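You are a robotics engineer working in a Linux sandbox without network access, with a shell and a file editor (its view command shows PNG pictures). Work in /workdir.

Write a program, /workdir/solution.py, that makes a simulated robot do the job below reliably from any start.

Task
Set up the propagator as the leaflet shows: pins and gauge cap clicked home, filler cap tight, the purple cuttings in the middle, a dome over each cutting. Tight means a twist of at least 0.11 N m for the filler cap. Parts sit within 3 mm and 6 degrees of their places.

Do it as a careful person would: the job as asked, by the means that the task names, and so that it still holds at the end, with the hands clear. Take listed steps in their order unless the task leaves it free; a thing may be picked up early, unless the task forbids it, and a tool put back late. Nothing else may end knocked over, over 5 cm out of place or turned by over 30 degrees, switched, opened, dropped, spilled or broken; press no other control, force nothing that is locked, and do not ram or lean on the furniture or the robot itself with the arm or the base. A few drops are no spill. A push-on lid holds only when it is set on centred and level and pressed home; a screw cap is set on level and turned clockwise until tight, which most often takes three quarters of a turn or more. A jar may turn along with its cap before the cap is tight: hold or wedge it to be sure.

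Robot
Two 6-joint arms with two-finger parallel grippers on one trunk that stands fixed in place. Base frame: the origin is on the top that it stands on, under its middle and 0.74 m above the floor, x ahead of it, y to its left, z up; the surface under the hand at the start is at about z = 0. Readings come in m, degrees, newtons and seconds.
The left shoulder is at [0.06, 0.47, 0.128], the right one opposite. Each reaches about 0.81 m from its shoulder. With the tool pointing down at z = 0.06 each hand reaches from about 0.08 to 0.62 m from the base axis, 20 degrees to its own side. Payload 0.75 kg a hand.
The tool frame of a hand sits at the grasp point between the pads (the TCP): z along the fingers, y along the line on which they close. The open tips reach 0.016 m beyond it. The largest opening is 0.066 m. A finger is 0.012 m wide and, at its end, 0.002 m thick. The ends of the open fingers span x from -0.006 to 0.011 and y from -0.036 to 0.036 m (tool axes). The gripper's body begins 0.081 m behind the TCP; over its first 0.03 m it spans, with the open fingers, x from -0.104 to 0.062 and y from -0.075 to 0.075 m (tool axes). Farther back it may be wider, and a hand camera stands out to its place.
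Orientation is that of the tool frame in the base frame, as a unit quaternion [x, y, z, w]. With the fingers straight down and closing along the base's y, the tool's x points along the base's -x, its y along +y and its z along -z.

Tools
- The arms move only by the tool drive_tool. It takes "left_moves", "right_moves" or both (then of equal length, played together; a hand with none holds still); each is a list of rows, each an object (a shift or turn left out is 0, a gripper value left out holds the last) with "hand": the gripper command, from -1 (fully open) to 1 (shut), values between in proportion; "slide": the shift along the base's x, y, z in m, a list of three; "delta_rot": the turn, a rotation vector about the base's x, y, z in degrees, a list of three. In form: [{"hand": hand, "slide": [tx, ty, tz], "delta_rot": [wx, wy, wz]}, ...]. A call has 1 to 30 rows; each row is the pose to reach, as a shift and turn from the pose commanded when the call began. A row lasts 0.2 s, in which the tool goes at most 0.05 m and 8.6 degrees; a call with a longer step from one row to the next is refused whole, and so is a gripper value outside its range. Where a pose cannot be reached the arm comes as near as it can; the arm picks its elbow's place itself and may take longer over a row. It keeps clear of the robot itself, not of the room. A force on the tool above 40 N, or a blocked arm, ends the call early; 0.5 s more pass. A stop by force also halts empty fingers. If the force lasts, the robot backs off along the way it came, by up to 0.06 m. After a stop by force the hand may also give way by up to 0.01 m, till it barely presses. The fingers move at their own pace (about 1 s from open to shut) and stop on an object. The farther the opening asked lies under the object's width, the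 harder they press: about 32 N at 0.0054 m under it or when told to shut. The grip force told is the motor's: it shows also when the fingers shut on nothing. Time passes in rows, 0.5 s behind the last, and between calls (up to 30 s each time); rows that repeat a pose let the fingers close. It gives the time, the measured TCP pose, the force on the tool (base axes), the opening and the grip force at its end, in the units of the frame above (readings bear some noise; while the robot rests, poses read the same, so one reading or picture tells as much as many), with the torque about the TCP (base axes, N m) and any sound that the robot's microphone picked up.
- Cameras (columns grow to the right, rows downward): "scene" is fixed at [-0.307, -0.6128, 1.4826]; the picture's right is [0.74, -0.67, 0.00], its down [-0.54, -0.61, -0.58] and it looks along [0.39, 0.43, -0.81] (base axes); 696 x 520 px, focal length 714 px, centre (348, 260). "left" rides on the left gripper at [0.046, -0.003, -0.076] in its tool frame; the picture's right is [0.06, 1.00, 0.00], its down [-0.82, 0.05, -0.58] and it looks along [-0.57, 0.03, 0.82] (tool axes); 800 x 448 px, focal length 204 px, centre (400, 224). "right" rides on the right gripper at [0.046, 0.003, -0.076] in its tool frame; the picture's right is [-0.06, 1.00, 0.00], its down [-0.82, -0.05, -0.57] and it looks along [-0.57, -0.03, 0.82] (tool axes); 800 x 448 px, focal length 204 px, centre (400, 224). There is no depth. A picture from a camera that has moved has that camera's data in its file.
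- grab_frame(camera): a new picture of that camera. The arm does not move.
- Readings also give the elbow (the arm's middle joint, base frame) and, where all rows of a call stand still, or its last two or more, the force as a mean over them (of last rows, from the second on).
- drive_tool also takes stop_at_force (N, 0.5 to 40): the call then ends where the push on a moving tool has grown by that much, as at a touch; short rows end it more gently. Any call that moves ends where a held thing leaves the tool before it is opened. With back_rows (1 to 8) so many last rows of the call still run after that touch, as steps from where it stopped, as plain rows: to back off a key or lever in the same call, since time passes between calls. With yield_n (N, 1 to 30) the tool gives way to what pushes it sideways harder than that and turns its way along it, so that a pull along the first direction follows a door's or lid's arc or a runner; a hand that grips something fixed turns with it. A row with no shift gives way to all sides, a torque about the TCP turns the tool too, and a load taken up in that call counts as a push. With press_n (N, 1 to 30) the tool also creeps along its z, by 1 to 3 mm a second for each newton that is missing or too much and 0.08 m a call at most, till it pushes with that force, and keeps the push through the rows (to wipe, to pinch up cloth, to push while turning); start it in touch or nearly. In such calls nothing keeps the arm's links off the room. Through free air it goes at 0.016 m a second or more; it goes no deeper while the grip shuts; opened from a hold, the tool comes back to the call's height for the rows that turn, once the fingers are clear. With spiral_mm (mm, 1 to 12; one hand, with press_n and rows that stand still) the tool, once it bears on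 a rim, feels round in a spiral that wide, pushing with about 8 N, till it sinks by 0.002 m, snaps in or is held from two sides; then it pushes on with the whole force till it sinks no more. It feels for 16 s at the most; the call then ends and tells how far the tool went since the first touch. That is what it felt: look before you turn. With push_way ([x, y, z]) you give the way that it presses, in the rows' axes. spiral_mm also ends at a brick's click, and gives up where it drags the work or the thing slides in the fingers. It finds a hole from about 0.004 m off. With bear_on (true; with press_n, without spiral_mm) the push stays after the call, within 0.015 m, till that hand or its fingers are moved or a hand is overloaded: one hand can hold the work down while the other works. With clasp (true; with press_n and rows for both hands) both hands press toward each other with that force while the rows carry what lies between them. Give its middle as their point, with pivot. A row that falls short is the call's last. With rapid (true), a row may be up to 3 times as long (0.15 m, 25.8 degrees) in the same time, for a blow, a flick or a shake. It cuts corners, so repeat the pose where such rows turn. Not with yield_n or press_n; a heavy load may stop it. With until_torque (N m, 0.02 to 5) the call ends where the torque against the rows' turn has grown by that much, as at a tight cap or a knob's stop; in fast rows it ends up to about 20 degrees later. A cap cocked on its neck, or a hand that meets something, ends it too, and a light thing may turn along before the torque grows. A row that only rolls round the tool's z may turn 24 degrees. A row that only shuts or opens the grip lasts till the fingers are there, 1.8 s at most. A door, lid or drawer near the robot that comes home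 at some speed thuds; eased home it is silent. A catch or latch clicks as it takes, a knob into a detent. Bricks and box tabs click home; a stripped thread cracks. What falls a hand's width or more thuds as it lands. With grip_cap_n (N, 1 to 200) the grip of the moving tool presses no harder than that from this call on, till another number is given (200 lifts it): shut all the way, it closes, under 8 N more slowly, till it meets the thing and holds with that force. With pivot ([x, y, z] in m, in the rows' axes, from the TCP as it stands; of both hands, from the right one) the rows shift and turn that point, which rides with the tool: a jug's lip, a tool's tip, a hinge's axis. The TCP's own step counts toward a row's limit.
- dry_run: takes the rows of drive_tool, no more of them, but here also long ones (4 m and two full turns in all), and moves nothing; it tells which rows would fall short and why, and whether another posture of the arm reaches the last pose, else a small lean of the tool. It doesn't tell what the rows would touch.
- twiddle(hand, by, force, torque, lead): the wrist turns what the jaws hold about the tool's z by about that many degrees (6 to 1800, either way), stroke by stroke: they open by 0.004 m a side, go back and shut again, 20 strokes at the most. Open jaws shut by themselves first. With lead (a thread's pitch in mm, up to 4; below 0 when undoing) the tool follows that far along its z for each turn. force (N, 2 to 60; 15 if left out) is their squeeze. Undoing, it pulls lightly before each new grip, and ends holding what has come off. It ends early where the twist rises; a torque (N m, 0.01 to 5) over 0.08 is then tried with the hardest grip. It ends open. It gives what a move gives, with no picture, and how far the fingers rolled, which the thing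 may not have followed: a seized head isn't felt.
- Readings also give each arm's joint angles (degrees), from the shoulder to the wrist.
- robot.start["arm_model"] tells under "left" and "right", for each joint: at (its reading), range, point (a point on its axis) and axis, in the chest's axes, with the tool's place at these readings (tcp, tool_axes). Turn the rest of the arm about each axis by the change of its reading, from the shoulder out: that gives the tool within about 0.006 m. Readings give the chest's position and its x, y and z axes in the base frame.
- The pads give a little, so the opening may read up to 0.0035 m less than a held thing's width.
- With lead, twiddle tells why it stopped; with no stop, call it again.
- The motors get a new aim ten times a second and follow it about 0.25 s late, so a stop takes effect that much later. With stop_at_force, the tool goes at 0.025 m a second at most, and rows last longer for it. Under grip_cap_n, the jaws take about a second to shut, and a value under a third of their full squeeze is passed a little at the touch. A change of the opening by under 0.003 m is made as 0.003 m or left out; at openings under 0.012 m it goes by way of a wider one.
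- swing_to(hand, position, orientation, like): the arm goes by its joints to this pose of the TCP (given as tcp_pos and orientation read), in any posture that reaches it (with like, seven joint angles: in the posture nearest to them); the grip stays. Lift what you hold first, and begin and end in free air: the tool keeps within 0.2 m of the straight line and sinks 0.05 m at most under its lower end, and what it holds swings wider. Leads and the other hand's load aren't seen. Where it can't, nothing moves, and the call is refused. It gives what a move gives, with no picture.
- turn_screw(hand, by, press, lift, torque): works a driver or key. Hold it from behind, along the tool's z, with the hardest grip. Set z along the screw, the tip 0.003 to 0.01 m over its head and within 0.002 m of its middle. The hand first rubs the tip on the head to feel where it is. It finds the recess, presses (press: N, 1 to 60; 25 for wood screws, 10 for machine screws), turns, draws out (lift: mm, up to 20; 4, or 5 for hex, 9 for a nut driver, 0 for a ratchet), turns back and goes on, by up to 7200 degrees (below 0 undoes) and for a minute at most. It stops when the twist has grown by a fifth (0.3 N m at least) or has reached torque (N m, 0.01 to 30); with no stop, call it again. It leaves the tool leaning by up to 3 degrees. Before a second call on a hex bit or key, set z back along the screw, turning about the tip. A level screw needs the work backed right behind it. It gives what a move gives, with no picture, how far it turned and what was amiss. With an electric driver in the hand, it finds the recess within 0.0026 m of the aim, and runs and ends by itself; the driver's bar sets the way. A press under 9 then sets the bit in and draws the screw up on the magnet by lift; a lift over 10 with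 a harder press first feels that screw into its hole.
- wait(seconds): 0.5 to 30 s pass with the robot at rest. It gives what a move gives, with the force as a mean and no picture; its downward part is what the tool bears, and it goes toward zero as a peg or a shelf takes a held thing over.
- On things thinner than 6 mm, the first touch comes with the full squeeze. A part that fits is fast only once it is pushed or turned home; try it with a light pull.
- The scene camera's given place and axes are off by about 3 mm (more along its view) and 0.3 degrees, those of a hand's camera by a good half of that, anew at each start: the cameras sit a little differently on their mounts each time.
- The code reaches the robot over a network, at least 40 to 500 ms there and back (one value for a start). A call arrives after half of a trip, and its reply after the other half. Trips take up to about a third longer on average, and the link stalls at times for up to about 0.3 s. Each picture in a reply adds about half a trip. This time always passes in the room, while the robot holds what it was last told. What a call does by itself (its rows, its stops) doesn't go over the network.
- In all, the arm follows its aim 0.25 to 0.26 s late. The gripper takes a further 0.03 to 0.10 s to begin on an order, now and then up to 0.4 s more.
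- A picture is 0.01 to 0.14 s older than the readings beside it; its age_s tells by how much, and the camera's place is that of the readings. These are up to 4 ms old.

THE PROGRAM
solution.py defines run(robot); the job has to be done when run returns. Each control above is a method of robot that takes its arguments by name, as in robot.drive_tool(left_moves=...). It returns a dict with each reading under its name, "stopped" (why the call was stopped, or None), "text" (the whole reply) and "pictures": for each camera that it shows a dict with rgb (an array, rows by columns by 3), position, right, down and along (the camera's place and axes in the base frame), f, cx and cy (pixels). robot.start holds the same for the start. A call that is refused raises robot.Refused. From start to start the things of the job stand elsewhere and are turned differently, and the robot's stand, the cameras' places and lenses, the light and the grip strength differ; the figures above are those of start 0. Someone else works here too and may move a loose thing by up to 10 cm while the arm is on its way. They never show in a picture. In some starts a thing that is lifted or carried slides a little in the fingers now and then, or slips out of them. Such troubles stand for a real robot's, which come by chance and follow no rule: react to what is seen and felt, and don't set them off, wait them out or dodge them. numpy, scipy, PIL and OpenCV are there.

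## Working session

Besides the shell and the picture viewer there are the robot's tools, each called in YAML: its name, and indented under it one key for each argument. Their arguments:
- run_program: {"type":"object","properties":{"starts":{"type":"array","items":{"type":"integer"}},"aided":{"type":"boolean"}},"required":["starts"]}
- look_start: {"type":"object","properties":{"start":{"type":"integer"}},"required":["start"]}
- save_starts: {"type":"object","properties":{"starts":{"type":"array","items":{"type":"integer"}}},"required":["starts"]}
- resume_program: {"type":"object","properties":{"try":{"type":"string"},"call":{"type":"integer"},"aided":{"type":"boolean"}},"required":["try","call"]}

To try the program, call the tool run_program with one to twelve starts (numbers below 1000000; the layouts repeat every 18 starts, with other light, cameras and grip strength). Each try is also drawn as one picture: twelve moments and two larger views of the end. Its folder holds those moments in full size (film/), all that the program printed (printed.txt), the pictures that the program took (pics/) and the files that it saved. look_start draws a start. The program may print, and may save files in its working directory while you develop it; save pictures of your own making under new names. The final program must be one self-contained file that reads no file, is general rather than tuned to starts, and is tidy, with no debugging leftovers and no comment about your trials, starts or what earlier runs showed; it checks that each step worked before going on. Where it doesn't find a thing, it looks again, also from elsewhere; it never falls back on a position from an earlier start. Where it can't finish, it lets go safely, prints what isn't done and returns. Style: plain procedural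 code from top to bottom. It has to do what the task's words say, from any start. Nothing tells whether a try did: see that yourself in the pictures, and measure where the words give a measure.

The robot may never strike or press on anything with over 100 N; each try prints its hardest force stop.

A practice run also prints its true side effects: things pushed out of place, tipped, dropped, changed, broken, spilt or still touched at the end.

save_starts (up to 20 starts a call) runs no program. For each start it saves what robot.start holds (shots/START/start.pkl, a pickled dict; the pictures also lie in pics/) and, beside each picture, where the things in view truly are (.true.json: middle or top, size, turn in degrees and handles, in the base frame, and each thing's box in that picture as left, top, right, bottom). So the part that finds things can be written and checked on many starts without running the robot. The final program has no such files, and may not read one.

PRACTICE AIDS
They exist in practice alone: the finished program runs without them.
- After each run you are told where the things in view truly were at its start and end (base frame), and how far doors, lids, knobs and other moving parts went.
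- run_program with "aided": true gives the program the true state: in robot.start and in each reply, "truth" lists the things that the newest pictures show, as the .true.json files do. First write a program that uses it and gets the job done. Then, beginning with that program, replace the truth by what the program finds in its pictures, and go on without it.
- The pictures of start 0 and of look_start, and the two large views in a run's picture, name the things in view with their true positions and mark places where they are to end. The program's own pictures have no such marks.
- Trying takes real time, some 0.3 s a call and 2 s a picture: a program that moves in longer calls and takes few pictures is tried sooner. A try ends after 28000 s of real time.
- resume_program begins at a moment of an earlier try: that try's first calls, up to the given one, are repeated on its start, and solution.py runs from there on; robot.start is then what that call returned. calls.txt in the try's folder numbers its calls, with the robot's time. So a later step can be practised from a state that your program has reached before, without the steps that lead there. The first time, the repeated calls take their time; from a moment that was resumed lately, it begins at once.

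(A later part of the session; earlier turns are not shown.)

```bash
cd /workdir && ls && wc -l src/*.py && cat mk.sh && cat src/a_model.py
```

```text
dev
mk.sh
o.sh
pics
runs
shots
solution.py
src
start0
v
  240 src/a_model.py
  366 src/b_see.py
  316 src/c_find.py
  153 src/d_move.py
  207 src/e_plan.py
  436 src/f_job.py
 1718 total
#!/bin/bash
# mk.sh [python lines]  -> dev solution.py
cd /workdir; cat src/[a-z]_*.py dev/shim.py dev/trace.py > solution.py; for l in "$@"; do echo "$l" >> solution.py; done; python -c "import ast;ast.parse(open('solution.py').read())"
"""Set up the propagator as its leaflet shows.

The hand cameras do all the seeing. One Kalman filter holds the arms' errors and the places of the
parts, and every picture refines it by matching the parts' edges. Each part is fetched with a grasp
that is clear of its neighbours, measured again in the fingers, put in its place and checked there.
"""
import cv2
import numpy as np
from scipy import ndimage
from scipy.spatial.transform import Rotation

MM = 0.001
DEG = np.pi / 180
HANDS = ('left', 'right')
UP = np.array([0.0, 0.0, 1.0])
inverse = np.linalg.inv
norm = np.linalg.norm


# ---------------------------------------------------------------- poses

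def turn(vector):
    return cv2.Rodrigues(np.array(vector, float))[0]


def turn_vector(matrix):
    return Rotation.from_matrix(matrix).as_rotvec()


def pose(place=(0, 0, 0), axes=np.eye(3)):
    frame = np.eye(4)
    frame[:3, :3], frame[:3, 3] = axes, place
    return frame


def apply(frame, points):
    return np.asarray(points) @ frame[:3, :3].T + frame[:3, 3]


def shifted(frame, offset):
    return pose(frame[:3, 3] + offset, frame[:3, :3])


def nudged(frame, twist):
    return pose(frame[:3, 3] + twist[:3], turn(twist[3:]) @ frame[:3, :3])


def twist_to(start, end):
    return np.r_[end[:3, 3] - start[:3, 3], turn_vector(end[:3, :3] @ start[:3, :3].T)]


def unit(vectors):
    return vectors / (norm(vectors, axis=-1, keepdims=True) + 1e-12)


def tool_axes(yaw, lean=0.0):
    """Fingers down, the camera looking towards yaw, the fingertips leaning that way (degrees)."""
    return turn(UP * yaw * DEG) @ turn([0, (180 - lean) * DEG, 0])


# ---------------------------------------------------------------- the arms

SHOULDER = {'left': np.array([0.06, 0.47, 0.128]), 'right': np.array([0.06, -0.47, 0.128])}
JOINT_SIGN = {'left': np.array([-1, 1, 1, -1, 1, -1]), 'right': np.ones(6)}
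ELBOW_OFFSET, LINK, HAND_LENGTH = 0.05955, 0.3, 0.1997
JOINT_AXES = np.array([[0, 0, 1], [0, 1, 0], [0, 1, 0], [0, 0, 1], [0, 1, 0], [0, 0, 1]], float)
JOINT_STEPS = np.array([[0, 0, 0], [0, 0, 0], [ELBOW_OFFSET, 0, LINK], [0, 0, 0.2], [0, 0, 0.1], [0, 0, 0.1]])
JOINT_RANGE = np.array([[-170, -99, 10, -170, -100, -170], [170, 66, 172, 170, 121, 170]]) * DEG
LINK_MASS = np.array([0, 0.79, 0.32, 0.41, 0.115, 0.65])
LINK_CENTRE = np.array([[0, 0, 0], [0.02, 0, 0.19], [0, 0, 0.105], [0, 0, 0.05], [0, 0, 0.05], [-0.0146, 0, 0.005]])
MAX_OPENING = 0.066


def chain(hand, joints):
    """The tool's pose, the joints' points and axes, and the torques that gravity puts on them."""
    place, axes, rows = SHOULDER[hand], np.eye(3), []
    for step, axis, angle, centre in zip(JOINT_STEPS, JOINT_AXES, joints, LINK_CENTRE):
        place = place + axes @ step
        axes = axes @ turn(axis * angle)
        rows.append((place, axes @ axis, place + axes @ centre))
    points, lines, centres = np.array(rows).transpose(1, 0, 2)
    mass = np.cumsum(LINK_MASS[::-1])[::-1]
    arm = np.cumsum((centres * LINK_MASS[:, None])[::-1], 0)[::-1] - points * mass[:, None]
    load = 9.81 * (lines[:, 1] * arm[:, 0] - lines[:, 0] * arm[:, 1])
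    return pose(place + axes[:, 2] * (HAND_LENGTH - 0.1), axes), points, lines, load


def jacobian(points, lines, at):
    return np.vstack([np.cross(lines, at - points).T, lines.T])


def joints_for(hand, tool):
    """Joint angles (elbow up) that reach a tool pose, or None."""
    wrist = tool[:3, 3] - HAND_LENGTH * tool[:3, 2] - SHOULDER[hand]
    span, upper = norm(wrist), np.hypot(ELBOW_OFFSET, LINK)
    if not 0.05 < span < upper + LINK - 0.002:
        return None
    base = np.arctan2(wrist[1], wrist[0])
    slope = np.arctan2(norm(wrist[:2]), wrist[2])
    shoulder = slope - np.arccos((upper ** 2 + span ** 2 - LINK ** 2) / (2 * upper * span))
    shoulder -= np.arctan2(ELBOW_OFFSET, LINK)
    forearm = slope + np.arccos((LINK ** 2 + span ** 2 - upper ** 2) / (2 * LINK * span))
    rest = (turn(UP * base) @ turn([0, forearm, 0])).T @ tool[:3, :3]
    return np.array([base, shoulder, forearm - shoulder, np.arctan2(rest[1, 2], rest[0, 2]),
                     np.arccos(np.clip(rest[2, 2], -1, 1)), np.arctan2(rest[2, 1], -rest[2, 0])])


def read_joints(hand, reply):
    """The joint angles of a reply, sharpened by its finer reading of the tool's pose."""
    joints = np.array(reply[hand + '_joint angles'])[[0, 1, 3, 4, 5, 6]] * JOINT_SIGN[hand] * DEG
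    tool, points, lines, _ = chain(hand, joints)
    read = pose(reply[hand + '_tcp_pos'], Rotation.from_quat(reply[hand + '_orientation']).as_matrix())
    weight = np.array([10, 10, 10, 1, 1, 1.0])
    rows = np.vstack([jacobian(points, lines, tool[:3, 3]) * weight[:, None], 1.25 * np.eye(6)])
    return joints + np.linalg.lstsq(rows, np.r_[twist_to(tool, read) * weight, np.zeros(6)], rcond=None)[0]


# ---------------------------------------------------------------- the parts (mm, z along their axis)

def rod(colour, z0, z1, radius, top_radius=None, x=0):
    return colour, [0, x, z0, z1, radius, radius if top_radius is None else top_radius]


def box(colour, z0, z1, half_x, half_y, x=0):
    return colour, [1, x, z0, z1, half_x, half_y]


POT_X, NECK_X, TUBE_X, PIN_X = (-87, -29, 29, 87), -134, 134, (-166, 166)
SOLIDS = {
    'trough': [box('side', 0, 59.7, 177.9, 30.9), box('white', 59.7, 60, 177.9, 30.9), box('hole', 4, 61, 155.1, 26)]
    + [rod('hole', 40, 61, 3.8, x=x) for x in PIN_X],
    'deck': [box('grey', 8, 15.8, 177.9, 29), rod('thread', 15.8, 26.7, 12, x=NECK_X), rod('hole', 7, 27.7, 9.15, x=NECK_X),
             rod('hole', 7, 16.8, 8.15, x=TUBE_X)]
    + [rod('hole', 7, 16.8, 19.25, x=x) for x in POT_X] + [rod('hole', 7, 16.8, 3.65, x=x) for x in PIN_X],
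    'pin': [rod('black', 0, 3, 2, 3.4), rod('black', 3, 22, 3.4), rod('black', 22, 36.9, 8.2)],
    'filler cap': [rod('blue', 0, 16.5, 15.55)],
    'tube': [rod('green', 0, 1.5, 6.2, 7.55), rod('green', 1.5, 52, 7.55), rod('green', 52, 64, 11.25),
             rod('green', 64, 72, 7.65), rod('hole', 2, 73, 5)],
    'float': [rod('red', 0, 2, 3, 4.2), rod('red', 2, 85, 4.2), rod('red', 85, 87, 4.2, 3)],
    'gauge cap': [rod('green', 48, 52.3, 10.8)],
    'pot': [rod('orange', 0, 26, 13.9, 19), rod('orange', 26, 28.8, 24.3), rod('orange', 28.8, 40, 19.3),
            rod('hole', 28, 41, 16.8)],
    'cutting': [rod('brown', 0, 16, 11, 14.25), rod('brown', 16, 49, 14.25, 14.8), rod('leaf', 58, 99, 13)],
    'dome': [rod('rim', 0, 5.9, 23.65), rod('hole', -1, 6.9, 21.6), rod('green', 82.2, 91.6, 6.75)],
}
CLEAR_SOLIDS = {'gauge cap': [rod('clear', 0, 51, 10.6)], 'dome': [rod('clear', 6, 70, 23), rod('clear', 70, 82, 23, 8)]}
RACKED, RACK_HEIGHT = ('cutting', 'float'), 0.029
RINGS = {'gauge cap': [(2, 10.8), (27, 10.8), (43.5, 10.8)]}

# One finger in the tool's axes, y counted outwards from its pad: its outline for the camera, and two straight edges.
FINGER_OUTLINE = np.array([[8, 0, 15.6], [8, 2, 15.6], [21.1, 19.7, -39], [24.5, 21.5, -42.5], [26.9, 22.7, -46.1],
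                           [28.2, 23.2, -50], [28.5, 23.5, -54.4], [24.9, 24, -59.5], [20.9, 24.2, -60.9], [22, 23.5, -72],
                           [22, 24, -82], [-15, 8, -82], [-18.6, 7.6, -66.7], [-21.3, 7.6, -59.3], [-27.2, 7.6, -51.3],
                           [-0.6, 0, 14]]) * MM
FINGER_EDGES = np.array([[[-2.81, 0.39, 12], [-25.6, 6.75, -50.3]], [[8.97, 2.53, 14], [16.57, 19.32, -24]]]) * MM


def shape(solids):
    sizes = np.array([solid[1] for solid in solids], float)
    return {'colour': np.array([solid[0] for solid in solids]), 'box': sizes[:, 0] > 0, 'size': sizes[:, 1:] * MM}


SHAPE = {kind: shape(solids) for kind, solids in SOLIDS.items()}
CLEAR_SHAPE = {kind: shape(solids) for kind, solids in CLEAR_SOLIDS.items()}
HEIGHT = {kind: body['size'][body['colour'] != 'hole', 2].max() for kind, body in SHAPE.items()}
RADIUS = {kind: body['size'][:, 3:].max() for kind, body in SHAPE.items()}


def cast(body, eye, rays):
    """Where unit rays from the eye first meet a body: the distance and the colour there."""
    x, z0, z1, a, b = body['size'].T
    dx, dy, dz = np.where(abs(rays) < 1e-9, 1e-9, rays).T[:, :, None]
    ox, oy, oz = eye[0] - x, eye[1], eye[2]
    slabs = [np.sort([(low - o) / d, (high - o) / d], 0)
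             for low, high, o, d in ((z0, z1, oz, dz), (-a, a, ox, dx), (-b, b, oy, dy))]
    taper = (b - a) / (z1 - z0)
    radius = a + taper * (oz - z0)
    square = dx ** 2 + dy ** 2 - (taper * dz) ** 2
    half = ox * dx + oy * dy - radius * taper * dz
    gap = half ** 2 - square * (ox ** 2 + oy ** 2 - radius ** 2)
    root = np.sqrt(np.maximum(gap, 0))
    first, second = (-half - root) / square, (-half + root) / square
    first = np.where((square < 0) & (taper * dz < 0), -np.inf, first)
    second = np.where((square < 0) & (taper * dz > 0), np.inf, second)
    enter = np.maximum(slabs[0][0], np.where(body['box'], np.maximum(slabs[1][0], slabs[2][0]), first))
    leave = np.minimum(slabs[0][1], np.where(body['box'], np.minimum(slabs[1][1], slabs[2][1]), second))
    hole = body['colour'] == 'hole'
    depth = np.where(hole, leave, enter) + 1e-6
    within = (enter[:, None] < depth[:, :, None]) & (depth[:, :, None] < leave[:, None])
    depth = np.where((enter < leave) & (depth > 0) & within[:, :, ~hole].any(2) & ~within[:, :, hole].any(2), depth, 9.0)
    rows, nearest = np.arange(len(rays)), depth.argmin(1)
    depth = depth[rows, nearest]
    return depth, np.where(depth < 9, body['colour'][within[rows, nearest].argmax(1)], '')


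def contains(body, points):
    x, z0, z1, a, b = body['size'].T
    px, py, pz = points[..., 0:1] - x, points[..., 1:2], points[..., 2:3]
    round_ = np.hypot(px, py) <= a + (b - a) * (pz - z0) / (z1 - z0)
    within = (pz >= z0) & (pz <= z1) & np.where(body['box'], (abs(px) <= a) & (abs(py) <= b), round_)
    hole = body['colour'] == 'hole'
    return within[..., ~hole].any(-1) & ~within[..., hole].any(-1)


def segment(start, end, step):
    """Points and tangents along a straight line."""
    start, end = np.array(start), np.array(end)
    count = int(norm(end - start) / step + 0.5)
    along = (np.arange(count)[:, None] + 0.5) / max(count, 1)
    return np.hstack([start + along * (end - start), np.tile(unit(end - start), (count, 1))])


def circle(x, z, radius, step):
    angle = np.linspace(0, 2 * np.pi, max(8, int(2 * np.pi * radius / step)), endpoint=False)
    cos, sin = np.cos(angle), np.sin(angle)
    return np.column_stack([x + radius * cos, radius * sin, z + 0 * cos, -sin, cos, 0 * cos])


def contours(body, eye, step):
    """Points and tangents on every line of a body that may show as an edge from the eye."""
    lines = []
    for colour, is_box, (x, z0, z1, a, b) in zip(body['colour'], body['box'], body['size']):
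        if colour in ('leaf', 'thread'):
            continue
        if colour == 'hole':
            z0, z1 = (z0 + MM, z1 - MM) if a == b or is_box else (z0, z1)
        if is_box:
            cut = 0 if colour == 'hole' else 9 * MM
            for z in (z0, z1) if z1 - z0 > MM else (z1,):
                for side in (-1, 1):
                    lines.append(segment([x - a + cut, side * b, z], [x + a - cut, side * b, z], 3 * step))
                    lines.append(segment([x + side * a, cut - b, z], [x + side * a, b - cut, z], step))
            continue
        lines += [circle(x, z0, a, step), circle(x, z1, b, step)]
        ratio = (a + (b - a) * (eye[2] - z0) / (z1 - z0)) / np.hypot(eye[0] - x, eye[1])
        if colour != 'hole' and abs(ratio) < 1:
            for angle in np.arctan2(eye[1], eye[0] - x) + np.array([-1, 1]) * np.arccos(ratio):
                out = np.array([np.cos(angle), np.sin(angle), 0])
                lines.append(segment(a * out + [x, 0, z0], b * out + [x, 0, z1], step))
    return np.vstack(lines)
```

```bash
cd /workdir && cat src/b_see.py
```

```text
# ---------------------------------------------------------------- what is believed about arms and parts

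world = {}
ARM_SIGMA = np.r_[np.array([1, 1, 1, 1.5, 2, 2]) * DEG, np.array([0, 0.1, 0.15, 0.3, 0.4, 0]) * DEG,
                  [1.5 * MM] * 3, [0.2 * DEG] * 3, [0.3 * MM] * 3, [0.08 * DEG] * 3]
OFFSET, FLEX, MOUNT, SLOP = (np.arange(6) + 6 * k for k in range(4))


def add_unknowns(sigma):
    old = len(world['mean'])
    world['mean'] = np.r_[world['mean'], np.zeros(len(sigma))]
    world['cov'] = np.pad(world['cov'], (0, len(sigma))) + np.diag(np.r_[np.zeros(old), np.square(sigma)])
    return np.arange(old, old + len(sigma))


def loosen(slots, sigma, keep=1.0):
    """Add doubt to some unknowns (a value for each, or a column for each way in which they may be off together),
    keeping only a share of what was known about them."""
    ways = np.diag(sigma) if np.ndim(sigma) == 1 else sigma
    world['mean'][slots] *= keep
    world['cov'][slots] *= keep
    world['cov'][:, slots] *= keep
    world['cov'][np.ix_(slots, slots)] += ways @ ways.T


def doubt(across, up, tilt, yaw):
    return np.array([across * MM, across * MM, up * MM, tilt * DEG, tilt * DEG, yaw * DEG])


def arm_values(hand, which):
    return world['mean'][world['slots'][hand][which]]


def joint_error(hand, joints):
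    return arm_values(hand, OFFSET) + arm_values(hand, FLEX) * chain(hand, joints)[3]


def true_tool(hand, joints):
    return nudged(chain(hand, joints + joint_error(hand, joints))[0], arm_values(hand, SLOP))


def tool_pose(hand):
    return true_tool(hand, read_joints(hand, world['reply']))


def camera_pose(view):
    return true_tool(view['hand'], view['joints']) @ nudged(view['mount'], arm_values(view['hand'], MOUNT))


def new_part(kind, frame, sigma):
    return {'kind': kind, 'frame': frame, 'hand': None, 'slots': add_unknowns(sigma), 'done': False}


def set_part(part, frame, sigma, hand=None):
    """Start the part's estimate afresh: in the base frame or, when held, in that hand's frame."""
    part.update(frame=frame, hand=hand)
    loosen(part['slots'], sigma, keep=0.0)


def own_pose(part):
    return nudged(part['frame'], world['mean'][part['slots']])


def part_pose(part):
    return tool_pose(part['hand']) @ own_pose(part) if part['hand'] else own_pose(part)


def middle(part):
    return apply(part_pose(part), UP * HEIGHT[part['kind']] / 2)


def coupling(view, origin, part=None, held=False):
    """How the unknowns shift and turn a thing at the origin against the camera."""
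    hand, joints = view['hand'], view['joints']
    slots, matrix = world['slots'][hand], np.zeros((6, len(world['mean'])))
    tool, points, lines, load = chain(hand, joints + joint_error(hand, joints))
    axes = np.kron(np.eye(2), tool[:3, :3])

    def about(point):
        return np.hstack([np.eye(6)[:, :3], jacobian(point, np.eye(3), origin)])

    matrix[:, slots[MOUNT]] = -about(camera_pose(view)[:3, 3]) @ axes
    if not held:
        matrix[:, slots[OFFSET]] = -jacobian(points, lines, origin)
        matrix[:, slots[FLEX]] = matrix[:, slots[OFFSET]] * load
        matrix[:, slots[SLOP]] = -about(tool[:3, 3])
    if part:
        matrix[:, part['slots']] = axes if held else np.eye(6)
    return matrix


# ---------------------------------------------------------------- pictures

def project(view, camera, points):
    """Pixels and depths of points."""
    local = (points - camera[:3, 3]) @ camera[:3, :3]
    depth = local[..., 2]
    return local[..., :2] / np.maximum(depth, 1e-3)[..., None] * view['f'] + view['centre'], depth


def sample(image, pixels, outside=0.0):
    grid = pixels.reshape(-1, pixels.shape[-2], 2).astype(np.float32)
    values = cv2.remap(image, grid, None, cv2.INTER_LINEAR, borderValue=(outside,) * 3)
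    return values.reshape(pixels.shape[:-1] + image.shape[2:])


def on_finger(points, side, opening):
    return (points + [0, opening / 2, 0]) * [1, side, 1]


def mask_fingers(view):
    camera = nudged(view['mount'], arm_values(view['hand'], MOUNT))
    free = np.ones(view['rgb'].shape[:2], np.uint8)
    for side in (-1, 1):
        corners = project(view, camera, on_finger(FINGER_OUTLINE, side, view['opening']))[0]
        cv2.fillPoly(free, [np.round(corners).astype(np.int32)], 0)
    view['free'] = cv2.erode(free, np.ones((7, 7)), borderValue=0)
    world['cache'].clear()


def make_view(hand, picture, reply):
    """A picture with its arm's readings, the fingers masked out and the table's colour taken as white."""
    joints = read_joints(hand, reply)
    left, _, right = np.linalg.svd(np.array([picture['right'], picture['down'], picture['along']]).T)
    view = {'hand': hand, 'joints': joints, 'opening': reply[hand + '_width'], 'rgb': picture['rgb'],
            'f': picture['f'], 'centre': np.array([picture['cx'], picture['cy']]) - 0.5,
            'mount': inverse(chain(hand, joints)[0]) @ pose(picture['position'], left @ right)}
    mask_fingers(view)
    spots = np.dstack(np.meshgrid(np.arange(0.0, 0.56, 0.008), np.arange(-0.4, 0.56, 0.008), [0.0]))
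    pixels = project(view, camera_pose(view), spots)[0]
    colours = sample(view['rgb'], pixels)[sample(view['free'], pixels) > 0].astype(float)
    if len(colours) < 50:
        colours = view['rgb'][view['free'] > 0].astype(float)
    level = colours.min(1)
    view['white'] = np.median(colours[level >= 0.75 * np.percentile(level, 92)], 0).astype(np.float32)
    return view


def ramp(value, zero, one):
    return np.clip((value - zero) / (one - zero), 0, 1)


def likeness(view, colour):
    """An image that is near 1 where the picture has this colour; the newest view's images are kept."""
    cache = world['cache']
    if cache.get('view') is not view:
        cache.clear()
        balanced = cv2.GaussianBlur(view['rgb'].astype(np.float32), (0, 0), 0.7) / view['white']
        cache.update(view=view, balanced=balanced, logs=np.log(balanced + 0.04))
    if colour not in cache:
        logs = cache['logs']
        red, blue, light = logs[..., 0] - logs[..., 1], logs[..., 2] - logs[..., 1], logs.mean(2)
        cache[colour] = view['free'] * {
            'white': lambda: light / 0.15,
            'grey': lambda: ramp(light, -0.3, -0.55) * ramp(light, -1.7, -1.3) * ramp(red, 0.1, 0.0) * ramp(blue, -0.05, 0.05),
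            'black': lambda: ramp(light, -0.6, -1.0) * ramp(abs(red), 0.3, 0.15) * ramp(abs(blue), 0.4, 0.25),
            'blue': lambda: ramp(blue, 0.2, 0.45) * ramp(red, -0.1, -0.3),
            'green': lambda: ramp(red, -0.2, -0.5) * ramp(blue, 0.05, -0.1) * ramp(blue - red, -0.4, -0.15),
            'rim': lambda: (-red - 0.5 * light) / 0.3,
            'clear': lambda: ramp(red, -0.03, -0.12) * ramp(blue, 0.05, -0.02),
            'red': lambda: ramp(red + blue, 0.3, 0.8) * ramp(blue, 0.15, 0.0),
            'orange': lambda: ramp(red, 0.3, 0.55) * ramp(blue, 0.1, -0.1) * ramp(red, 1.2, 1.0),
            'brown': lambda: ramp(light, -0.7, -1.1) * ramp(red, -0.02, 0.08) * ramp(red, 0.5, 0.35) * ramp(abs(blue), 0.4, 0.25),
            'purple': lambda: ramp(red, 0.2, 0.45) * ramp(blue, 0.2, 0.45),
            'lime': lambda: ramp(red, -0.03, -0.15) * ramp(red - blue, 0.15, 0.5),
            'leaf': lambda: likeness(view, 'purple') + likeness(view, 'lime'),
            'table': lambda: ramp(light, -0.6, -0.35) * ramp(abs(red), 0.16, 0.08) * ramp(abs(blue), 0.22, 0.12),
        }[colour]().astype(np.float32)
    return cache[colour]


# ---------------------------------------------------------------- matching edges

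def pose_in_view(part, view):
    return true_tool(view['hand'], view['joints']) @ own_pose(part) if part['hand'] else own_pose(part)


def visible_lines(body, opaque, eye, pixel):
    """A body's edges as seen from the eye: points, directions out of the part, and the colour inside."""
    lines = contours(body, eye, 3 * pixel)
    points, reach = lines[:, :3], norm(lines[:, :3] - eye, axis=1)
    across = unit(np.cross(points - eye, lines[:, 3:]))
    offsets = np.array([-1.8 * pixel, -0.05 * MM, 0.05 * MM, 1.8 * pixel])
    rays = unit(points + offsets[:, None, None] * across - eye).reshape(-1, 3)
    depth, colour = (values.reshape(4, -1) for values in cast(body, eye, rays))
    ahead = depth[1:3] - reach
    seen = (ahead.min(0) > -3 * MM) & (ahead.max(0) > -0.3 * MM) & (abs(ahead).min(0) < 3 * MM)
    seen &= (abs(ahead.sum(0)) > 0.04 * MM) & (colour[0] == colour[1]) & (colour[2] == colour[3])
    if body is not opaque:
        seen &= (colour[1] != colour[2]) & (cast(opaque, eye, unit(points - eye))[0] > reach)
    flip = (abs(ahead[1]) < abs(ahead[0])) & (colour[1] != 'white') | (colour[2] == 'white')
    inside = np.where((colour[1] == colour[2]) | (colour[1:3] == 'thread').any(0), '', np.where(flip, colour[2], colour[1]))
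    seen &= ~np.isin(inside, ('side', 'leaf', 'thread'))
    return points[seen], np.where(flip[:, None], -across, across)[seen], lines[seen, 3:], inside[seen]


def part_edges(part, view):
    """The part's edges that this view should show, in the base frame."""
    kind, frame, camera = part['kind'], pose_in_view(part, view), camera_pose(view)
    eye = apply(inverse(frame), camera[:3, 3])
    pixel = norm(eye - UP * HEIGHT[kind] / 2) / view['f']
    found = [visible_lines(body, SHAPE[kind], eye, pixel) for body in (SHAPE[kind], CLEAR_SHAPE.get(kind)) if body]
    for z, radius in RINGS.get(kind, ()):
        line = circle(0, z * MM, radius * MM, 3 * pixel)
        rays = unit(line[:, :3] - eye)
        line = line[((rays * line[:, :3])[:, :2].sum(1) < 0) & (cast(SHAPE[kind], eye, rays)[0] == 9)]
        found.append((line[:, :3], unit(np.cross(line[:, :3] - eye, line[:, 3:])), line[:, 3:], ['ring'] * len(line)))
    points, across, tangents, inside = (np.concatenate(column) for column in zip(*found))
    points = apply(frame, points)
    seen = points[:, 2] > (RACK_HEIGHT if kind in RACKED and frame[2, 2] > 0.9 else -1)
    reach, rays = norm(points - camera[:3, 3], axis=1), unit(points - camera[:3, 3])
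    for other in world['parts']:
        if other is not part and other['hand'] in (None, view['hand']) and len(points):
            back = inverse(pose_in_view(other, view))
            eye, local = apply(back, camera[:3, 3]), rays @ back[:3, :3].T
            near = norm(np.cross(local, eye), axis=1) < np.hypot(HEIGHT[other['kind']], RADIUS[other['kind']])
            if near.any():
                seen[near] &= cast(SHAPE[other['kind']], eye, local[near])[0] > reach[near] - 1.5 * MM
    return in_picture(view, frame[:3, 3], points[seen], across[seen] @ frame[:3, :3].T,
                      tangents[seen] @ frame[:3, :3].T, inside[seen])


def finger_edges(view):
    tool = true_tool(view['hand'], view['joints'])
    lines = np.vstack([segment(*apply(tool, on_finger(edge, side, view['opening'])), 1.5 * MM)
                       for edge in FINGER_EDGES for side in (-1, 1)])
    across = unit(np.cross(lines[:, :3] - camera_pose(view)[:3, 3], lines[:, 3:]))
    return in_picture(dict(view, free=np.ones_like(view['free'])), tool[:3, 3], lines[:, :3], across, lines[:, 3:],
                      np.full(len(lines), ''))


def in_picture(view, origin, points, across, tangents, inside):
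    """Edges as pixels and normals, with how they move for a shift and turn about the origin."""
    camera = camera_pose(view)
    pixels, depth = project(view, camera, points)
    keep = depth > 0.01
    if keep.any():
        keep &= sample(view['free'], pixels) > 0
    pixels, depth, points = pixels[keep], depth[keep], points[keep]
    slope = view['f'] * camera[:3, :2].T - (pixels - view['centre'])[:, :, None] * camera[:3, 2]
    slope /= depth[:, None, None]
    normals = unit(np.einsum('nij,nj->ni', slope, tangents[keep]))[:, ::-1] * [1, -1]
    normals *= np.sign(np.einsum('ni,nij,nj->n', normals, slope, across[keep]))[:, None]
    motion = np.concatenate([slope, np.cross((points - origin)[:, None], slope)], 2)
    return {'pixels': pixels, 'normals': normals, 'motion': motion, 'inside': inside[keep], 'points': points}


def importance(edges):
    """Weights that let the few edge points at the ends of a slim part count like the many along its sides."""
    if 'grey' in edges['inside'] or 'white' in edges['inside']:
        weights = np.ones(len(edges['inside']))
    else:
        weights = np.exp(6 * (edges['normals'] @ edges['normals'].T - 1)).sum(1) ** -0.8
    return weights / weights.mean()


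def contrast(view, edges, pixels, blur=0.0):
    """For outline points at these pixels: how much more the inside has the part's colour than the outside."""
    values = np.zeros(pixels.shape[:-1])
    for colour in set(edges['inside']) - {''}:
        which, image = edges['inside'] == colour, likeness(view, 'rim' if colour == 'ring' else colour)
        if blur > 0.7:
            image = cv2.GaussianBlur(image, (0, 0), blur)
        out, at = edges['normals'][which] * max(1.5, blur), pixels[..., which, :]
        if colour == 'ring':
            value = sample(image, at) - (sample(image, at - 1.3 * out) + sample(image, at + 1.3 * out)) / 2
        else:
            value = sample(image, at - out) - sample(image, at + out)
        values[..., which] = value
    return values


def rough_match(view, edges, spread):
    """The shift and turn, within about the given covariance, that lays the outline on the part's colour."""
    random, best, weight = np.random.default_rng(0), np.zeros(6), inverse(spread + 1e-12 * np.eye(6))
    edges = {key: values[::len(values) // 150 + 1] for key, values in edges.items()}
    spread, counts = 2 * spread, importance(edges)
    for _ in range(7):
        wander = np.sqrt(np.einsum('nij,jk,nik->n', edges['motion'], spread, edges['motion']).mean())
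        if wander < 0.8:
            break
        tries = best + random.normal(size=(500, 6)) @ np.linalg.cholesky(spread + 1e-14 * np.eye(6)).T
        pixels = edges['pixels'] + np.einsum('nij,kj->kni', edges['motion'], tries)
        score = np.clip(contrast(view, edges, pixels, min(wander / 4, 6)), -1, 1) @ counts
        score *= np.exp(-0.01 * np.einsum('ki,ij,kj->k', tries, weight, tries))
        elite = tries[np.argsort(-score)[:25]]
        best, spread = elite[:10].mean(0), np.cov(elite.T) + 0.05 * spread
    return best


def edge_offsets(view, edges, reach):
    """How far along its normal each edge point finds an edge in the picture, and how clear that is."""
    steps = np.arange(-reach - 1, reach + 1.01, 0.5)
    pixels = edges['pixels'] + steps[:, None, None] * edges['normals']
    likeness(view, 'table')
    image = world['cache']['balanced']
    half = 0.7 * edges['normals']
    strength = norm(sample(image, pixels + half) - sample(image, pixels - half), axis=2)
    coloured = contrast(view, edges, pixels)
    strength = np.where(edges['inside'] == 'ring', np.maximum(0.3 * coloured, 0), strength)
    fits = np.maximum(ramp(coloured, 0.0, 0.3), (edges['inside'] == '') + 0.7 * np.isin(edges['inside'], ('grey', 'black')))
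    before, peak, after = strength[:-2], strength[1:-1], strength[2:]
    level = np.clip(sample(image, edges['pixels']).mean(1) / 0.5, 0.5, 1)
    clear = ((peak >= before) & (peak > after)) * ramp(peak / level, 0.025, 0.08) * fits[1:-1]
    index = (clear * np.sqrt(peak) * np.exp(-(steps[1:-1, None] / reach) ** 2)).argmax(0), np.arange(peak.shape[1])
    bend = np.minimum(before[index] - 2 * peak[index] + after[index], -1e-6)
    return steps[1:-1][index[0]] + 0.25 * np.clip((before[index] - after[index]) / bend, -1, 1), clear[index]


def match(view, part=None, reaches=(3, 2, 1.5, 1.5), least=0.0, rough=True):
    """Fit a part (or else the fingers) to the view. Returns the share of its outline that was found,
    or None if too little of it is in view; the belief is changed only if that share reaches least."""
    prior, cov = world['mean'].copy(), world['cov']

    def linearise():
        frame = pose_in_view(part, view) if part else true_tool(view['hand'], view['joints'])
        edges = part_edges(part, view) if part else finger_edges(view)
        return edges, coupling(view, frame[:3, 3], part, held=not part or bool(part['hand']))

    edges, link = linearise()
    if len(edges['pixels']) < 12:
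        return None
    spread = link @ cov @ link.T
    if part and rough:
        world['mean'] = prior + cov @ link.T @ np.linalg.solve(spread, rough_match(view, edges, spread))
    for reach in reaches:
        edges, link = linearise()
        if len(edges['pixels']) < 12:
            world['mean'] = prior
            return None
        (offsets, clear), counts = edge_offsets(view, edges, reach), importance(edges)
        rows = np.einsum('ni,nij->nj', edges['normals'], edges['motion'])
        spread, so_far, step = link @ cov @ link.T, link @ (world['mean'] - prior), np.zeros(6)
        for scale in (reach, reach / 2, reach / 3):
            weights = counts * clear / (1 + ((offsets - rows @ step) / scale) ** 2) ** 2
            weights *= 1 / 0.3 ** 2 / (1 + weights.sum() / 30)
            info = rows.T @ (rows * weights[:, None])
            gain = inverse(info @ spread + np.eye(6))
            pull = gain @ (rows.T @ (weights * offsets) + info @ so_far)
            step = spread @ pull - so_far
        world['mean'] = prior + cov @ link.T @ pull
    counts *= np.where(np.isin(edges['inside'], ('', 'clear')), 0.25, 1.0)
    share = counts @ (clear * (abs(offsets - rows @ step) < 1)) / max(counts.sum(), 8)
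    if share < least:
        world['mean'] = prior
    else:
        cov = cov - cov @ link.T @ gain @ info @ link @ cov
        world['cov'] = (cov + cov.T) / 2
    return share


def begin_view(view):
    """The arm's unmodelled error fades with the way it has gone since its last picture."""
    hand = view['hand']
    keep = np.exp(-norm(view['joints'] - world['seen from'].get(hand, 9)) / 0.3)
    loosen(world['slots'][hand][SLOP], ARM_SIGMA[SLOP] * np.sqrt(1 - keep ** 2), keep)
    world['seen from'][hand] = view['joints']


def reset_world():
    world.clear()
    world.update(mean=np.zeros(0), cov=np.zeros((0, 0)), parts=[], cache={}, room=None)
    world['seen from'] = {}
    world['slots'] = {hand: add_unknowns(ARM_SIGMA) for hand in HANDS}
```

```bash
cd /workdir && cat src/c_find.py
```

```text
# ---------------------------------------------------------------- finding things

COUNT = {'deck': 1, 'trough': 1, 'pin': 2, 'filler cap': 1, 'tube': 1, 'float': 1, 'gauge cap': 1,
         'pot': 4, 'cutting': 4, 'dome': 4}
# The tilts of its axis at which a part can rest on the table.
TILTS = {'deck': [0], 'trough': [0], 'pin': [90], 'filler cap': [0], 'tube': [0, 86], 'float': [0, 90],
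         'gauge cap': [0, 90], 'pot': [0, 68], 'cutting': [0, 90], 'dome': [0, 90]}
CELL = 2 * MM
TABLE_X, TABLE_Y = CELL * np.arange(-48, 372), CELL * np.arange(-240, 378)


def resting(kind, tilt, yaw=0.0, place=(0, 0)):
    """The pose of a part on the table with its middle over a place."""
    axes = turn(UP * yaw) @ turn([0, tilt * DEG, 0])
    size = SHAPE[kind]['size'][SHAPE[kind]['colour'] != 'hole']
    lowest = (size[:, 1:3] * np.cos(tilt * DEG) - size[:, 3:5] * np.sin(tilt * DEG)).min()
    lowest = lowest if tilt else -3.5 * MM * (kind in RACKED)
    return pose([*(place - axes[:2, 2] * HEIGHT[kind] / 2), -lowest], axes)


def resting_doubt(kind, tilt, across):
    if tilt:
        return doubt(across, 0.3, 1.5, 2.5 * across)
    return doubt(across, 1.5 if kind == 'cutting' else 0.5, 1.2, 1) if kind in RACKED else doubt(across, 0.05, 0.1, 0.5 * across)


def floor_maps(views, layers):
    """For each (colour, height): how well the views agree that this colour is at that height over the table."""
    sums = {layer: np.zeros((2, len(TABLE_X), len(TABLE_Y)), np.float32) for layer in layers}
    for view in views:
        camera = camera_pose(view)
        for colour, height in layers:
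            plane = np.column_stack([[0, CELL, 0], [CELL, 0, 0], [TABLE_X[0], TABLE_Y[0], height] - camera[:3, 3]])
            lens = np.array([[view['f'], 0, view['centre'][0]], [0, view['f'], view['centre'][1]], [0, 0, 1]])
            mapping = lens @ camera[:3, :3].T @ plane
            free, like = (cv2.warpPerspective(image, mapping, (len(TABLE_Y), len(TABLE_X)),
                                              flags=cv2.INTER_LINEAR | cv2.WARP_INVERSE_MAP)
                          for image in (view['free'], np.clip(likeness(view, colour), -2, 2)))
            dx, dy, dz = TABLE_X[:, None] - camera[0, 3], TABLE_Y - camera[1, 3], height - camera[2, 3]
            ahead = dx * camera[0, 2] + dy * camera[1, 2] + dz * camera[2, 2] > 0
            weight = free * ahead / (dx ** 2 + dy ** 2 + dz ** 2) ** 1.5
            sums[colour, height] += [like * weight, weight]
    return {layer: total / (weight + 5) for layer, (total, weight) in sums.items()}


def cross_sections(kind, tilt, level):
    """For each colour of a resting part: (colour, height) and a stencil of its widest cross-section."""
    frame, sections = resting(kind, tilt), {}
    count = int(np.hypot(HEIGHT[kind] / 2, RADIUS[kind]) / CELL) + 6
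    x, y = np.mgrid[-count:count + 1, -count:count + 1] * CELL
    for body in filter(None, (SHAPE[kind], CLEAR_SHAPE.get(kind))):
        for colour in set(body['colour']) - {'hole', 'side', 'rim', 'thread'}:
            size = body['size'][body['colour'] == colour]
            height = apply(frame, UP * size[size[:, 3:].sum(1).argmax(), 1:3].mean())[2]
            own = {key: values[np.isin(body['colour'], (colour, 'hole'))] for key, values in body.items()}
            inside = contains(own, apply(inverse(frame), np.dstack([x, y, height + 0 * x])))
            around = ndimage.binary_dilation(inside, iterations=4) & ~ndimage.binary_dilation(inside)
            sections[colour, round(height + level, 3)] = (inside / inside.sum() - around / around.sum()).astype(np.float32)
    return sections


def sightings(views, kinds, near=None, level=0.0):
    """Where the views show the colour and footprint of a part that rests at this level: (kind, pose, doubt)."""
    stances = {(kind, tilt): cross_sections(kind, tilt, level) for kind in kinds for tilt in TILTS[kind]}
    maps, found = floor_maps(views, {layer for sections in stances.values() for layer in sections}), []
    for (kind, tilt), sections in stances.items():
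        long = SHAPE[kind]['box'].any()
        yaws = np.arange(0, 180, 2.0) if long else np.arange(0, 360, 15.0) if tilt else [0.0]
        best, best_yaw = np.zeros((2, len(TABLE_X), len(TABLE_Y)), np.float32)
        for yaw in yaws:
            score = np.mean([cv2.filter2D(maps[layer], -1, ndimage.rotate(stencil, yaw, reshape=False, order=1))
                             for layer, stencil in sections.items()], 0)
            best_yaw, best = np.where(score > best, yaw, best_yaw), np.maximum(score, best)
        if near is not None:
            best *= np.hypot(TABLE_X[:, None] - near[0], TABLE_Y - near[1]) < 0.2
        peaks = np.argwhere((best == ndimage.maximum_filter(best, 13)) & (best > 0.13))
        for i, j in sorted(peaks, key=lambda peak: -best[tuple(peak)])[:1 if long else COUNT[kind] + 4]:
            yaw = best_yaw[i, j]
            for yaw in [yaw - 180] if kind == 'trough' else [yaw, yaw - 180] if tilt or long else [0]:
                frame = shifted(resting(kind, tilt, yaw * DEG, (TABLE_X[i], TABLE_Y[j])), UP * level)
                found.append((kind, frame, resting_doubt(kind, tilt, 2)))
    return found


def remember():
    return world['mean'].copy(), world['cov'].copy()


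def recall(memory):
    world['mean'], world['cov'] = memory[0].copy(), memory[1].copy()


def clearest_views(part, views, most):
    """The nearest views that have the part's middle in the open."""
    ranked = []
    for view in views:
        camera = camera_pose(view)
        pixel, depth = project(view, camera, middle(part)[None])
        if depth[0] > 0.02 and sample(view['free'], pixel)[0]:
            ranked.append((norm(middle(part) - camera[:3, 3]), len(ranked), view))
    return [view for _, _, view in sorted(ranked)[:most]]


def leaf_shares(part, views):
    """How much of the place of a cutting's leaves looks purple, and how much green."""
    spots = apply(part_pose(part), np.mgrid[-4:5:4, -4:5:4, 65:91:5].reshape(3, -1).T * MM)
    votes, seen = np.zeros(2), 1.0
    for view in clearest_views(part, views, 5):
        pixels = project(view, camera_pose(view), spots)[0]
        votes += [sample(likeness(view, colour), pixels).sum() for colour in ('purple', 'lime')]
        seen += sample(view['free'], pixels).sum()
    return votes / seen


def end_share(deck, views):
    """How well the filler neck and the tube's hole fit, which alone tell the deck's ends apart."""
    found = [[0.0]]
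    for view in clearest_views(deck, views, 6):
        edges = part_edges(deck, view)
        if len(edges['points']):
            offsets, clear = edge_offsets(view, edges, 1.5)
            local = apply(inverse(own_pose(deck)), edges['points'])
            found.append((clear * (abs(offsets) < 1))[np.hypot(abs(local[:, 0]) - TUBE_X * MM, local[:, 1]) < 0.012])
    return np.concatenate(found).mean()


def try_sighting(kind, frame, sigma, views):
    """How well a sighting's whole shape fits the views, and its sharpened pose. The belief stays as it was."""
    memory, shares = remember(), []
    part = new_part(kind, frame, sigma)
    for view in clearest_views(part, views, 4):
        begin_view(view)
        shares.append(match(view, part, (2, 1.5), least=0.4))
        if len(shares) == 2 and max(share or 0 for share in shares) < 0.25:
            break
    frame, shares = own_pose(part), sorted(share for share in shares if share is not None)
    quality = np.mean(shares[-3:]) * (1 if len(shares) > 1 else 0.8) if shares else 0.0
    if kind == 'cutting':
        leaves = leaf_shares(part, views).max()
        quality = (0.35 * quality + 0.65 * leaves) * ramp(leaves, 0.3, 0.6)
    if kind == 'deck':
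        quality = (quality + end_share(part, views)) / 2
    recall(memory)
    return quality, frame


def overlap(part, other):
    """Whether two parts claim the same spot on the table."""
    if 'trough' in (part['kind'], other['kind']) or 'deck' in (part['kind'], other['kind']):
        return part['kind'] == other['kind']
    return norm(middle(part) - middle(other)) < 0.7 * (RADIUS[part['kind']] + RADIUS[other['kind']]) + 8 * MM


def missing_kinds():
    return [kind for kind in COUNT if sum(part['kind'] == kind for part in world['parts']) < COUNT[kind]]


def find_parts(views, kinds, near=None, hints=()):
    """Add the missing parts of these kinds that the views show, the best fitting first."""
    tried = [(*try_sighting(kind, frame, sigma, views), kind, sigma)
             for kind, frame, sigma in [*sightings(views, kinds, near), *hints]]
    for quality, frame, kind, sigma in sorted(tried, key=lambda entry: -entry[0]):
        if quality > 0.42 and kind in missing_kinds():
            part = new_part(kind, frame, 0.75 * sigma)
            if not any(overlap(part, other) for other in world['parts']):
                part.update(quality=quality, purple=kind == 'cutting' and np.argmax(leaf_shares(part, views)) == 0)
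                world['parts'].append(part)


def calibrate_on_deck(views):
    """Bring the cameras' first large errors down by the deck alone, always taking the best view next."""
    seeds = []
    for view in [view for view in views if view['hand'] == 'left'][:4]:
        for kind, frame, _ in sightings([view], ['deck']):
            memory = remember()
            part = new_part(kind, frame, doubt(15, 0.05, 0.1, 3))
            share = match(view, part, (5, 3, 2, 1.5)) or 0
            seeds.append((share * np.sqrt(len(part_edges(part, view)['pixels'])), len(seeds), frame))
            recall(memory)
    if not seeds:
        return False
    deck = new_part('deck', max(seeds)[2], doubt(15, 0.05, 0.1, 3))
    for hand in HANDS:
        waiting = [view for view in views if view['hand'] == hand]
        while waiting:
            gains = []
            for view in waiting:
                memory = remember()
                share = match(view, deck, (5, 3, 2, 1.5)) or 0
                gains.append((share > 0.5) * share ** 3 * np.sqrt(len(part_edges(deck, view)['pixels'])))
                recall(memory)
            if max(gains) == 0:
                break
            view = waiting.pop(int(np.argmax(gains)))
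            begin_view(view)
            match(view, deck, (5, 3, 2, 1.5), least=0.5)
    return True


def refine(view, parts, reach=0.4):
    """Match the nearer of these parts in a view."""
    begin_view(view)
    eye = camera_pose(view)[:3, 3]
    for part in sorted(parts, key=lambda part: norm(middle(part) - eye) - RADIUS[part['kind']]):
        if norm(middle(part) - eye) < reach:
            match(view, part, (2, 1.5), least=0.55)


# ---------------------------------------------------------------- the room left by other things

VOXEL = 3 * CELL
LEAFLET_SLOPE, LEAFLET_HEIGHT = np.tan(60 * DEG), 0.29


def carved_heights(views):
    """The heights of whatever else stands on the table: space that no view shows to be empty."""
    centres = np.stack(np.meshgrid(TABLE_X[1::3], TABLE_Y[1::3], np.arange(VOXEL / 2, 0.14, VOXEL), indexing='ij'), -1)
    bare = np.argwhere(floor_maps(views, [('table', 0.0)])['table', 0.0] > 0.7)
    rim = cv2.convexHull(bare.astype(np.int32))[:, 0] * CELL + [TABLE_X[0], TABLE_Y[0]]
    rim = np.vstack([segment([*a, 0], [*b, 0], 0.01)[:, :3] for a, b in zip(rim, np.roll(rim, 1, 0))])
    empty, filled = np.zeros((2,) + centres.shape[:3], np.float32)
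    for view in views:
        camera = camera_pose(view)
        telling = np.zeros_like(view['free'])
        for value, points in [(1, rim)] + [(0, apply(part_pose(part), hull_points(part['kind'], 3 * MM)))
                                           for part in world['parts']]:
            pixels, depth = project(view, camera, points)
            if (depth > 0.01).sum() > 2:
                cv2.fillConvexPoly(telling, cv2.convexHull(pixels[depth > 0.01].astype(np.int32)), value)
        table = cv2.erode(likeness(view, 'table'), np.ones((2, 2)))
        pixels, depth = project(view, camera, centres)
        pixels = pixels.reshape(len(pixels), -1, 2)
        weight = (depth > 0.01) / np.maximum(norm(centres - camera[:3, 3], axis=3) / 0.3, 1) ** 3
        empty += weight * sample(table, pixels).reshape(weight.shape)
        filled += weight * sample((1 - table) * telling * view['free'], pixels).reshape(weight.shape)
    solid = (filled > 1.0) & (empty < 0.25)
    solid = np.logical_and.accumulate(ndimage.binary_closing(np.pad(solid, 2, 'edge'))[2:-2, 2:-2, 2:-2], 2)
    return np.kron(ndimage.binary_opening(solid, np.ones((2, 2, 1))).sum(2) * VOXEL, np.ones((3, 3)))


def printed_points(views):
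    """Places of marks that two views both show."""
    seen, points = [], [np.zeros((0, 3))]
    for view in views:
        grey = np.clip((view['rgb'] / view['white']).mean(2) * 200, 0, 255).astype(np.uint8)
        keys, marks = cv2.SIFT_create(1500, contrastThreshold=0.02).detectAndCompute(grey, view['free'])
        if not keys:
            continue
        camera, spots = camera_pose(view), (np.array([key.pt for key in keys]) - view['centre']) / view['f']
        eye, rays = camera[:3, 3], unit(np.column_stack([spots, np.ones(len(spots))])) @ camera[:3, :3].T
        for other_eye, other_rays, other_marks in seen:
            if 0.05 < norm(other_eye - eye) < 0.35:
                pairs = cv2.BFMatcher(crossCheck=True).match(marks, other_marks)
                pairs = np.array([(p.queryIdx, p.trainIdx) for p in pairs if p.distance < 250], int).reshape(-1, 2)
                first, second = rays[pairs[:, 0]], other_rays[pairs[:, 1]]
                normal = np.cross(first, second)
                sine = np.maximum(norm(normal, axis=1), 1e-6)
                reach = (np.cross(other_eye - eye, second) * normal).sum(1) / sine ** 2
                meet = (abs(normal @ (other_eye - eye)) < 1.5 * MM * sine) & (reach > 0.1) & (sine > 0.17)
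                points.append(eye + first[meet] * reach[meet, None])
        seen.append((eye, rays, marks))
    return np.vstack(points)


def leaflet_heights(views):
    """The leaflets are as white as the table, so they are found by their print: many marks in one leaning plane."""
    points = printed_points(views)
    points = points[(points[:, 0] > 0.45) & (points[:, 2] > 0.02) & (points[:, 2] < LEAFLET_HEIGHT)]
    for part in world['parts']:
        points = points[norm(points[:, :2] - middle(part)[:2], axis=1) > 0.035]
    feet, sides = points[:, 0] - points[:, 2] / LEAFLET_SLOPE, points[:, 1]
    heights = np.zeros((len(TABLE_X), len(TABLE_Y)))
    for foot, side in zip(feet, sides):
        beside = abs(sides - side) < 0.04
        if (beside & (abs(feet - foot) < 2.5 * MM)).sum() > max(6, 0.25 * beside.sum()):
            strip = abs(TABLE_Y - side) < 0.035
            slope = np.clip((TABLE_X[:, None] - foot) * LEAFLET_SLOPE, 0, LEAFLET_HEIGHT)
            heights[:, strip] = np.maximum(heights[:, strip], slope)
    return heights


def solid_points(solid, margin=0.0):
    """Points around one solid of a part, in the part's frame."""
    colour, (is_box, x, z0, z1, a, b) = solid[0], np.array(solid[1]) * MM
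    points = []
    for z in np.linspace(z0 - margin, z1 + margin, int((z1 - z0) / 0.02) + 2):
        if is_box:
            points += [[along, side * (b + margin), z] for along in np.linspace(-a - margin, a + margin, 19)
                       for side in (-1, 0, 1)]
        else:
            radius = np.interp(z, (z0, z1), (a, b)) + margin + (colour == 'leaf') * 4 * MM
            points += list(circle(x, z, radius, 0.01)[:, :3])
    return np.array(points)


def hull_points(kind, margin=0.0):
    return np.vstack([solid_points(solid, margin) for solid in SOLIDS[kind] + CLEAR_SOLIDS.get(kind, [])
                      if solid[0] != 'hole'])


def understand(views):
    """From the first round of pictures: the cameras' errors, the parts and the room."""
    for view in views:
        match(view, None, (10, 5, 2, 1.5) if view is views[0] or view['hand'] != last else (2, 1.5), least=0.6)
        last = view['hand']
    for view in views:
        mask_fingers(view)
    if not calibrate_on_deck(views):
        return
    for _ in range(2):
        find_parts(views, missing_kinds())
        for view in views:
            refine(view, world['parts'])
    world['room'] = np.maximum(carved_heights(views), leaflet_heights(views))
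```

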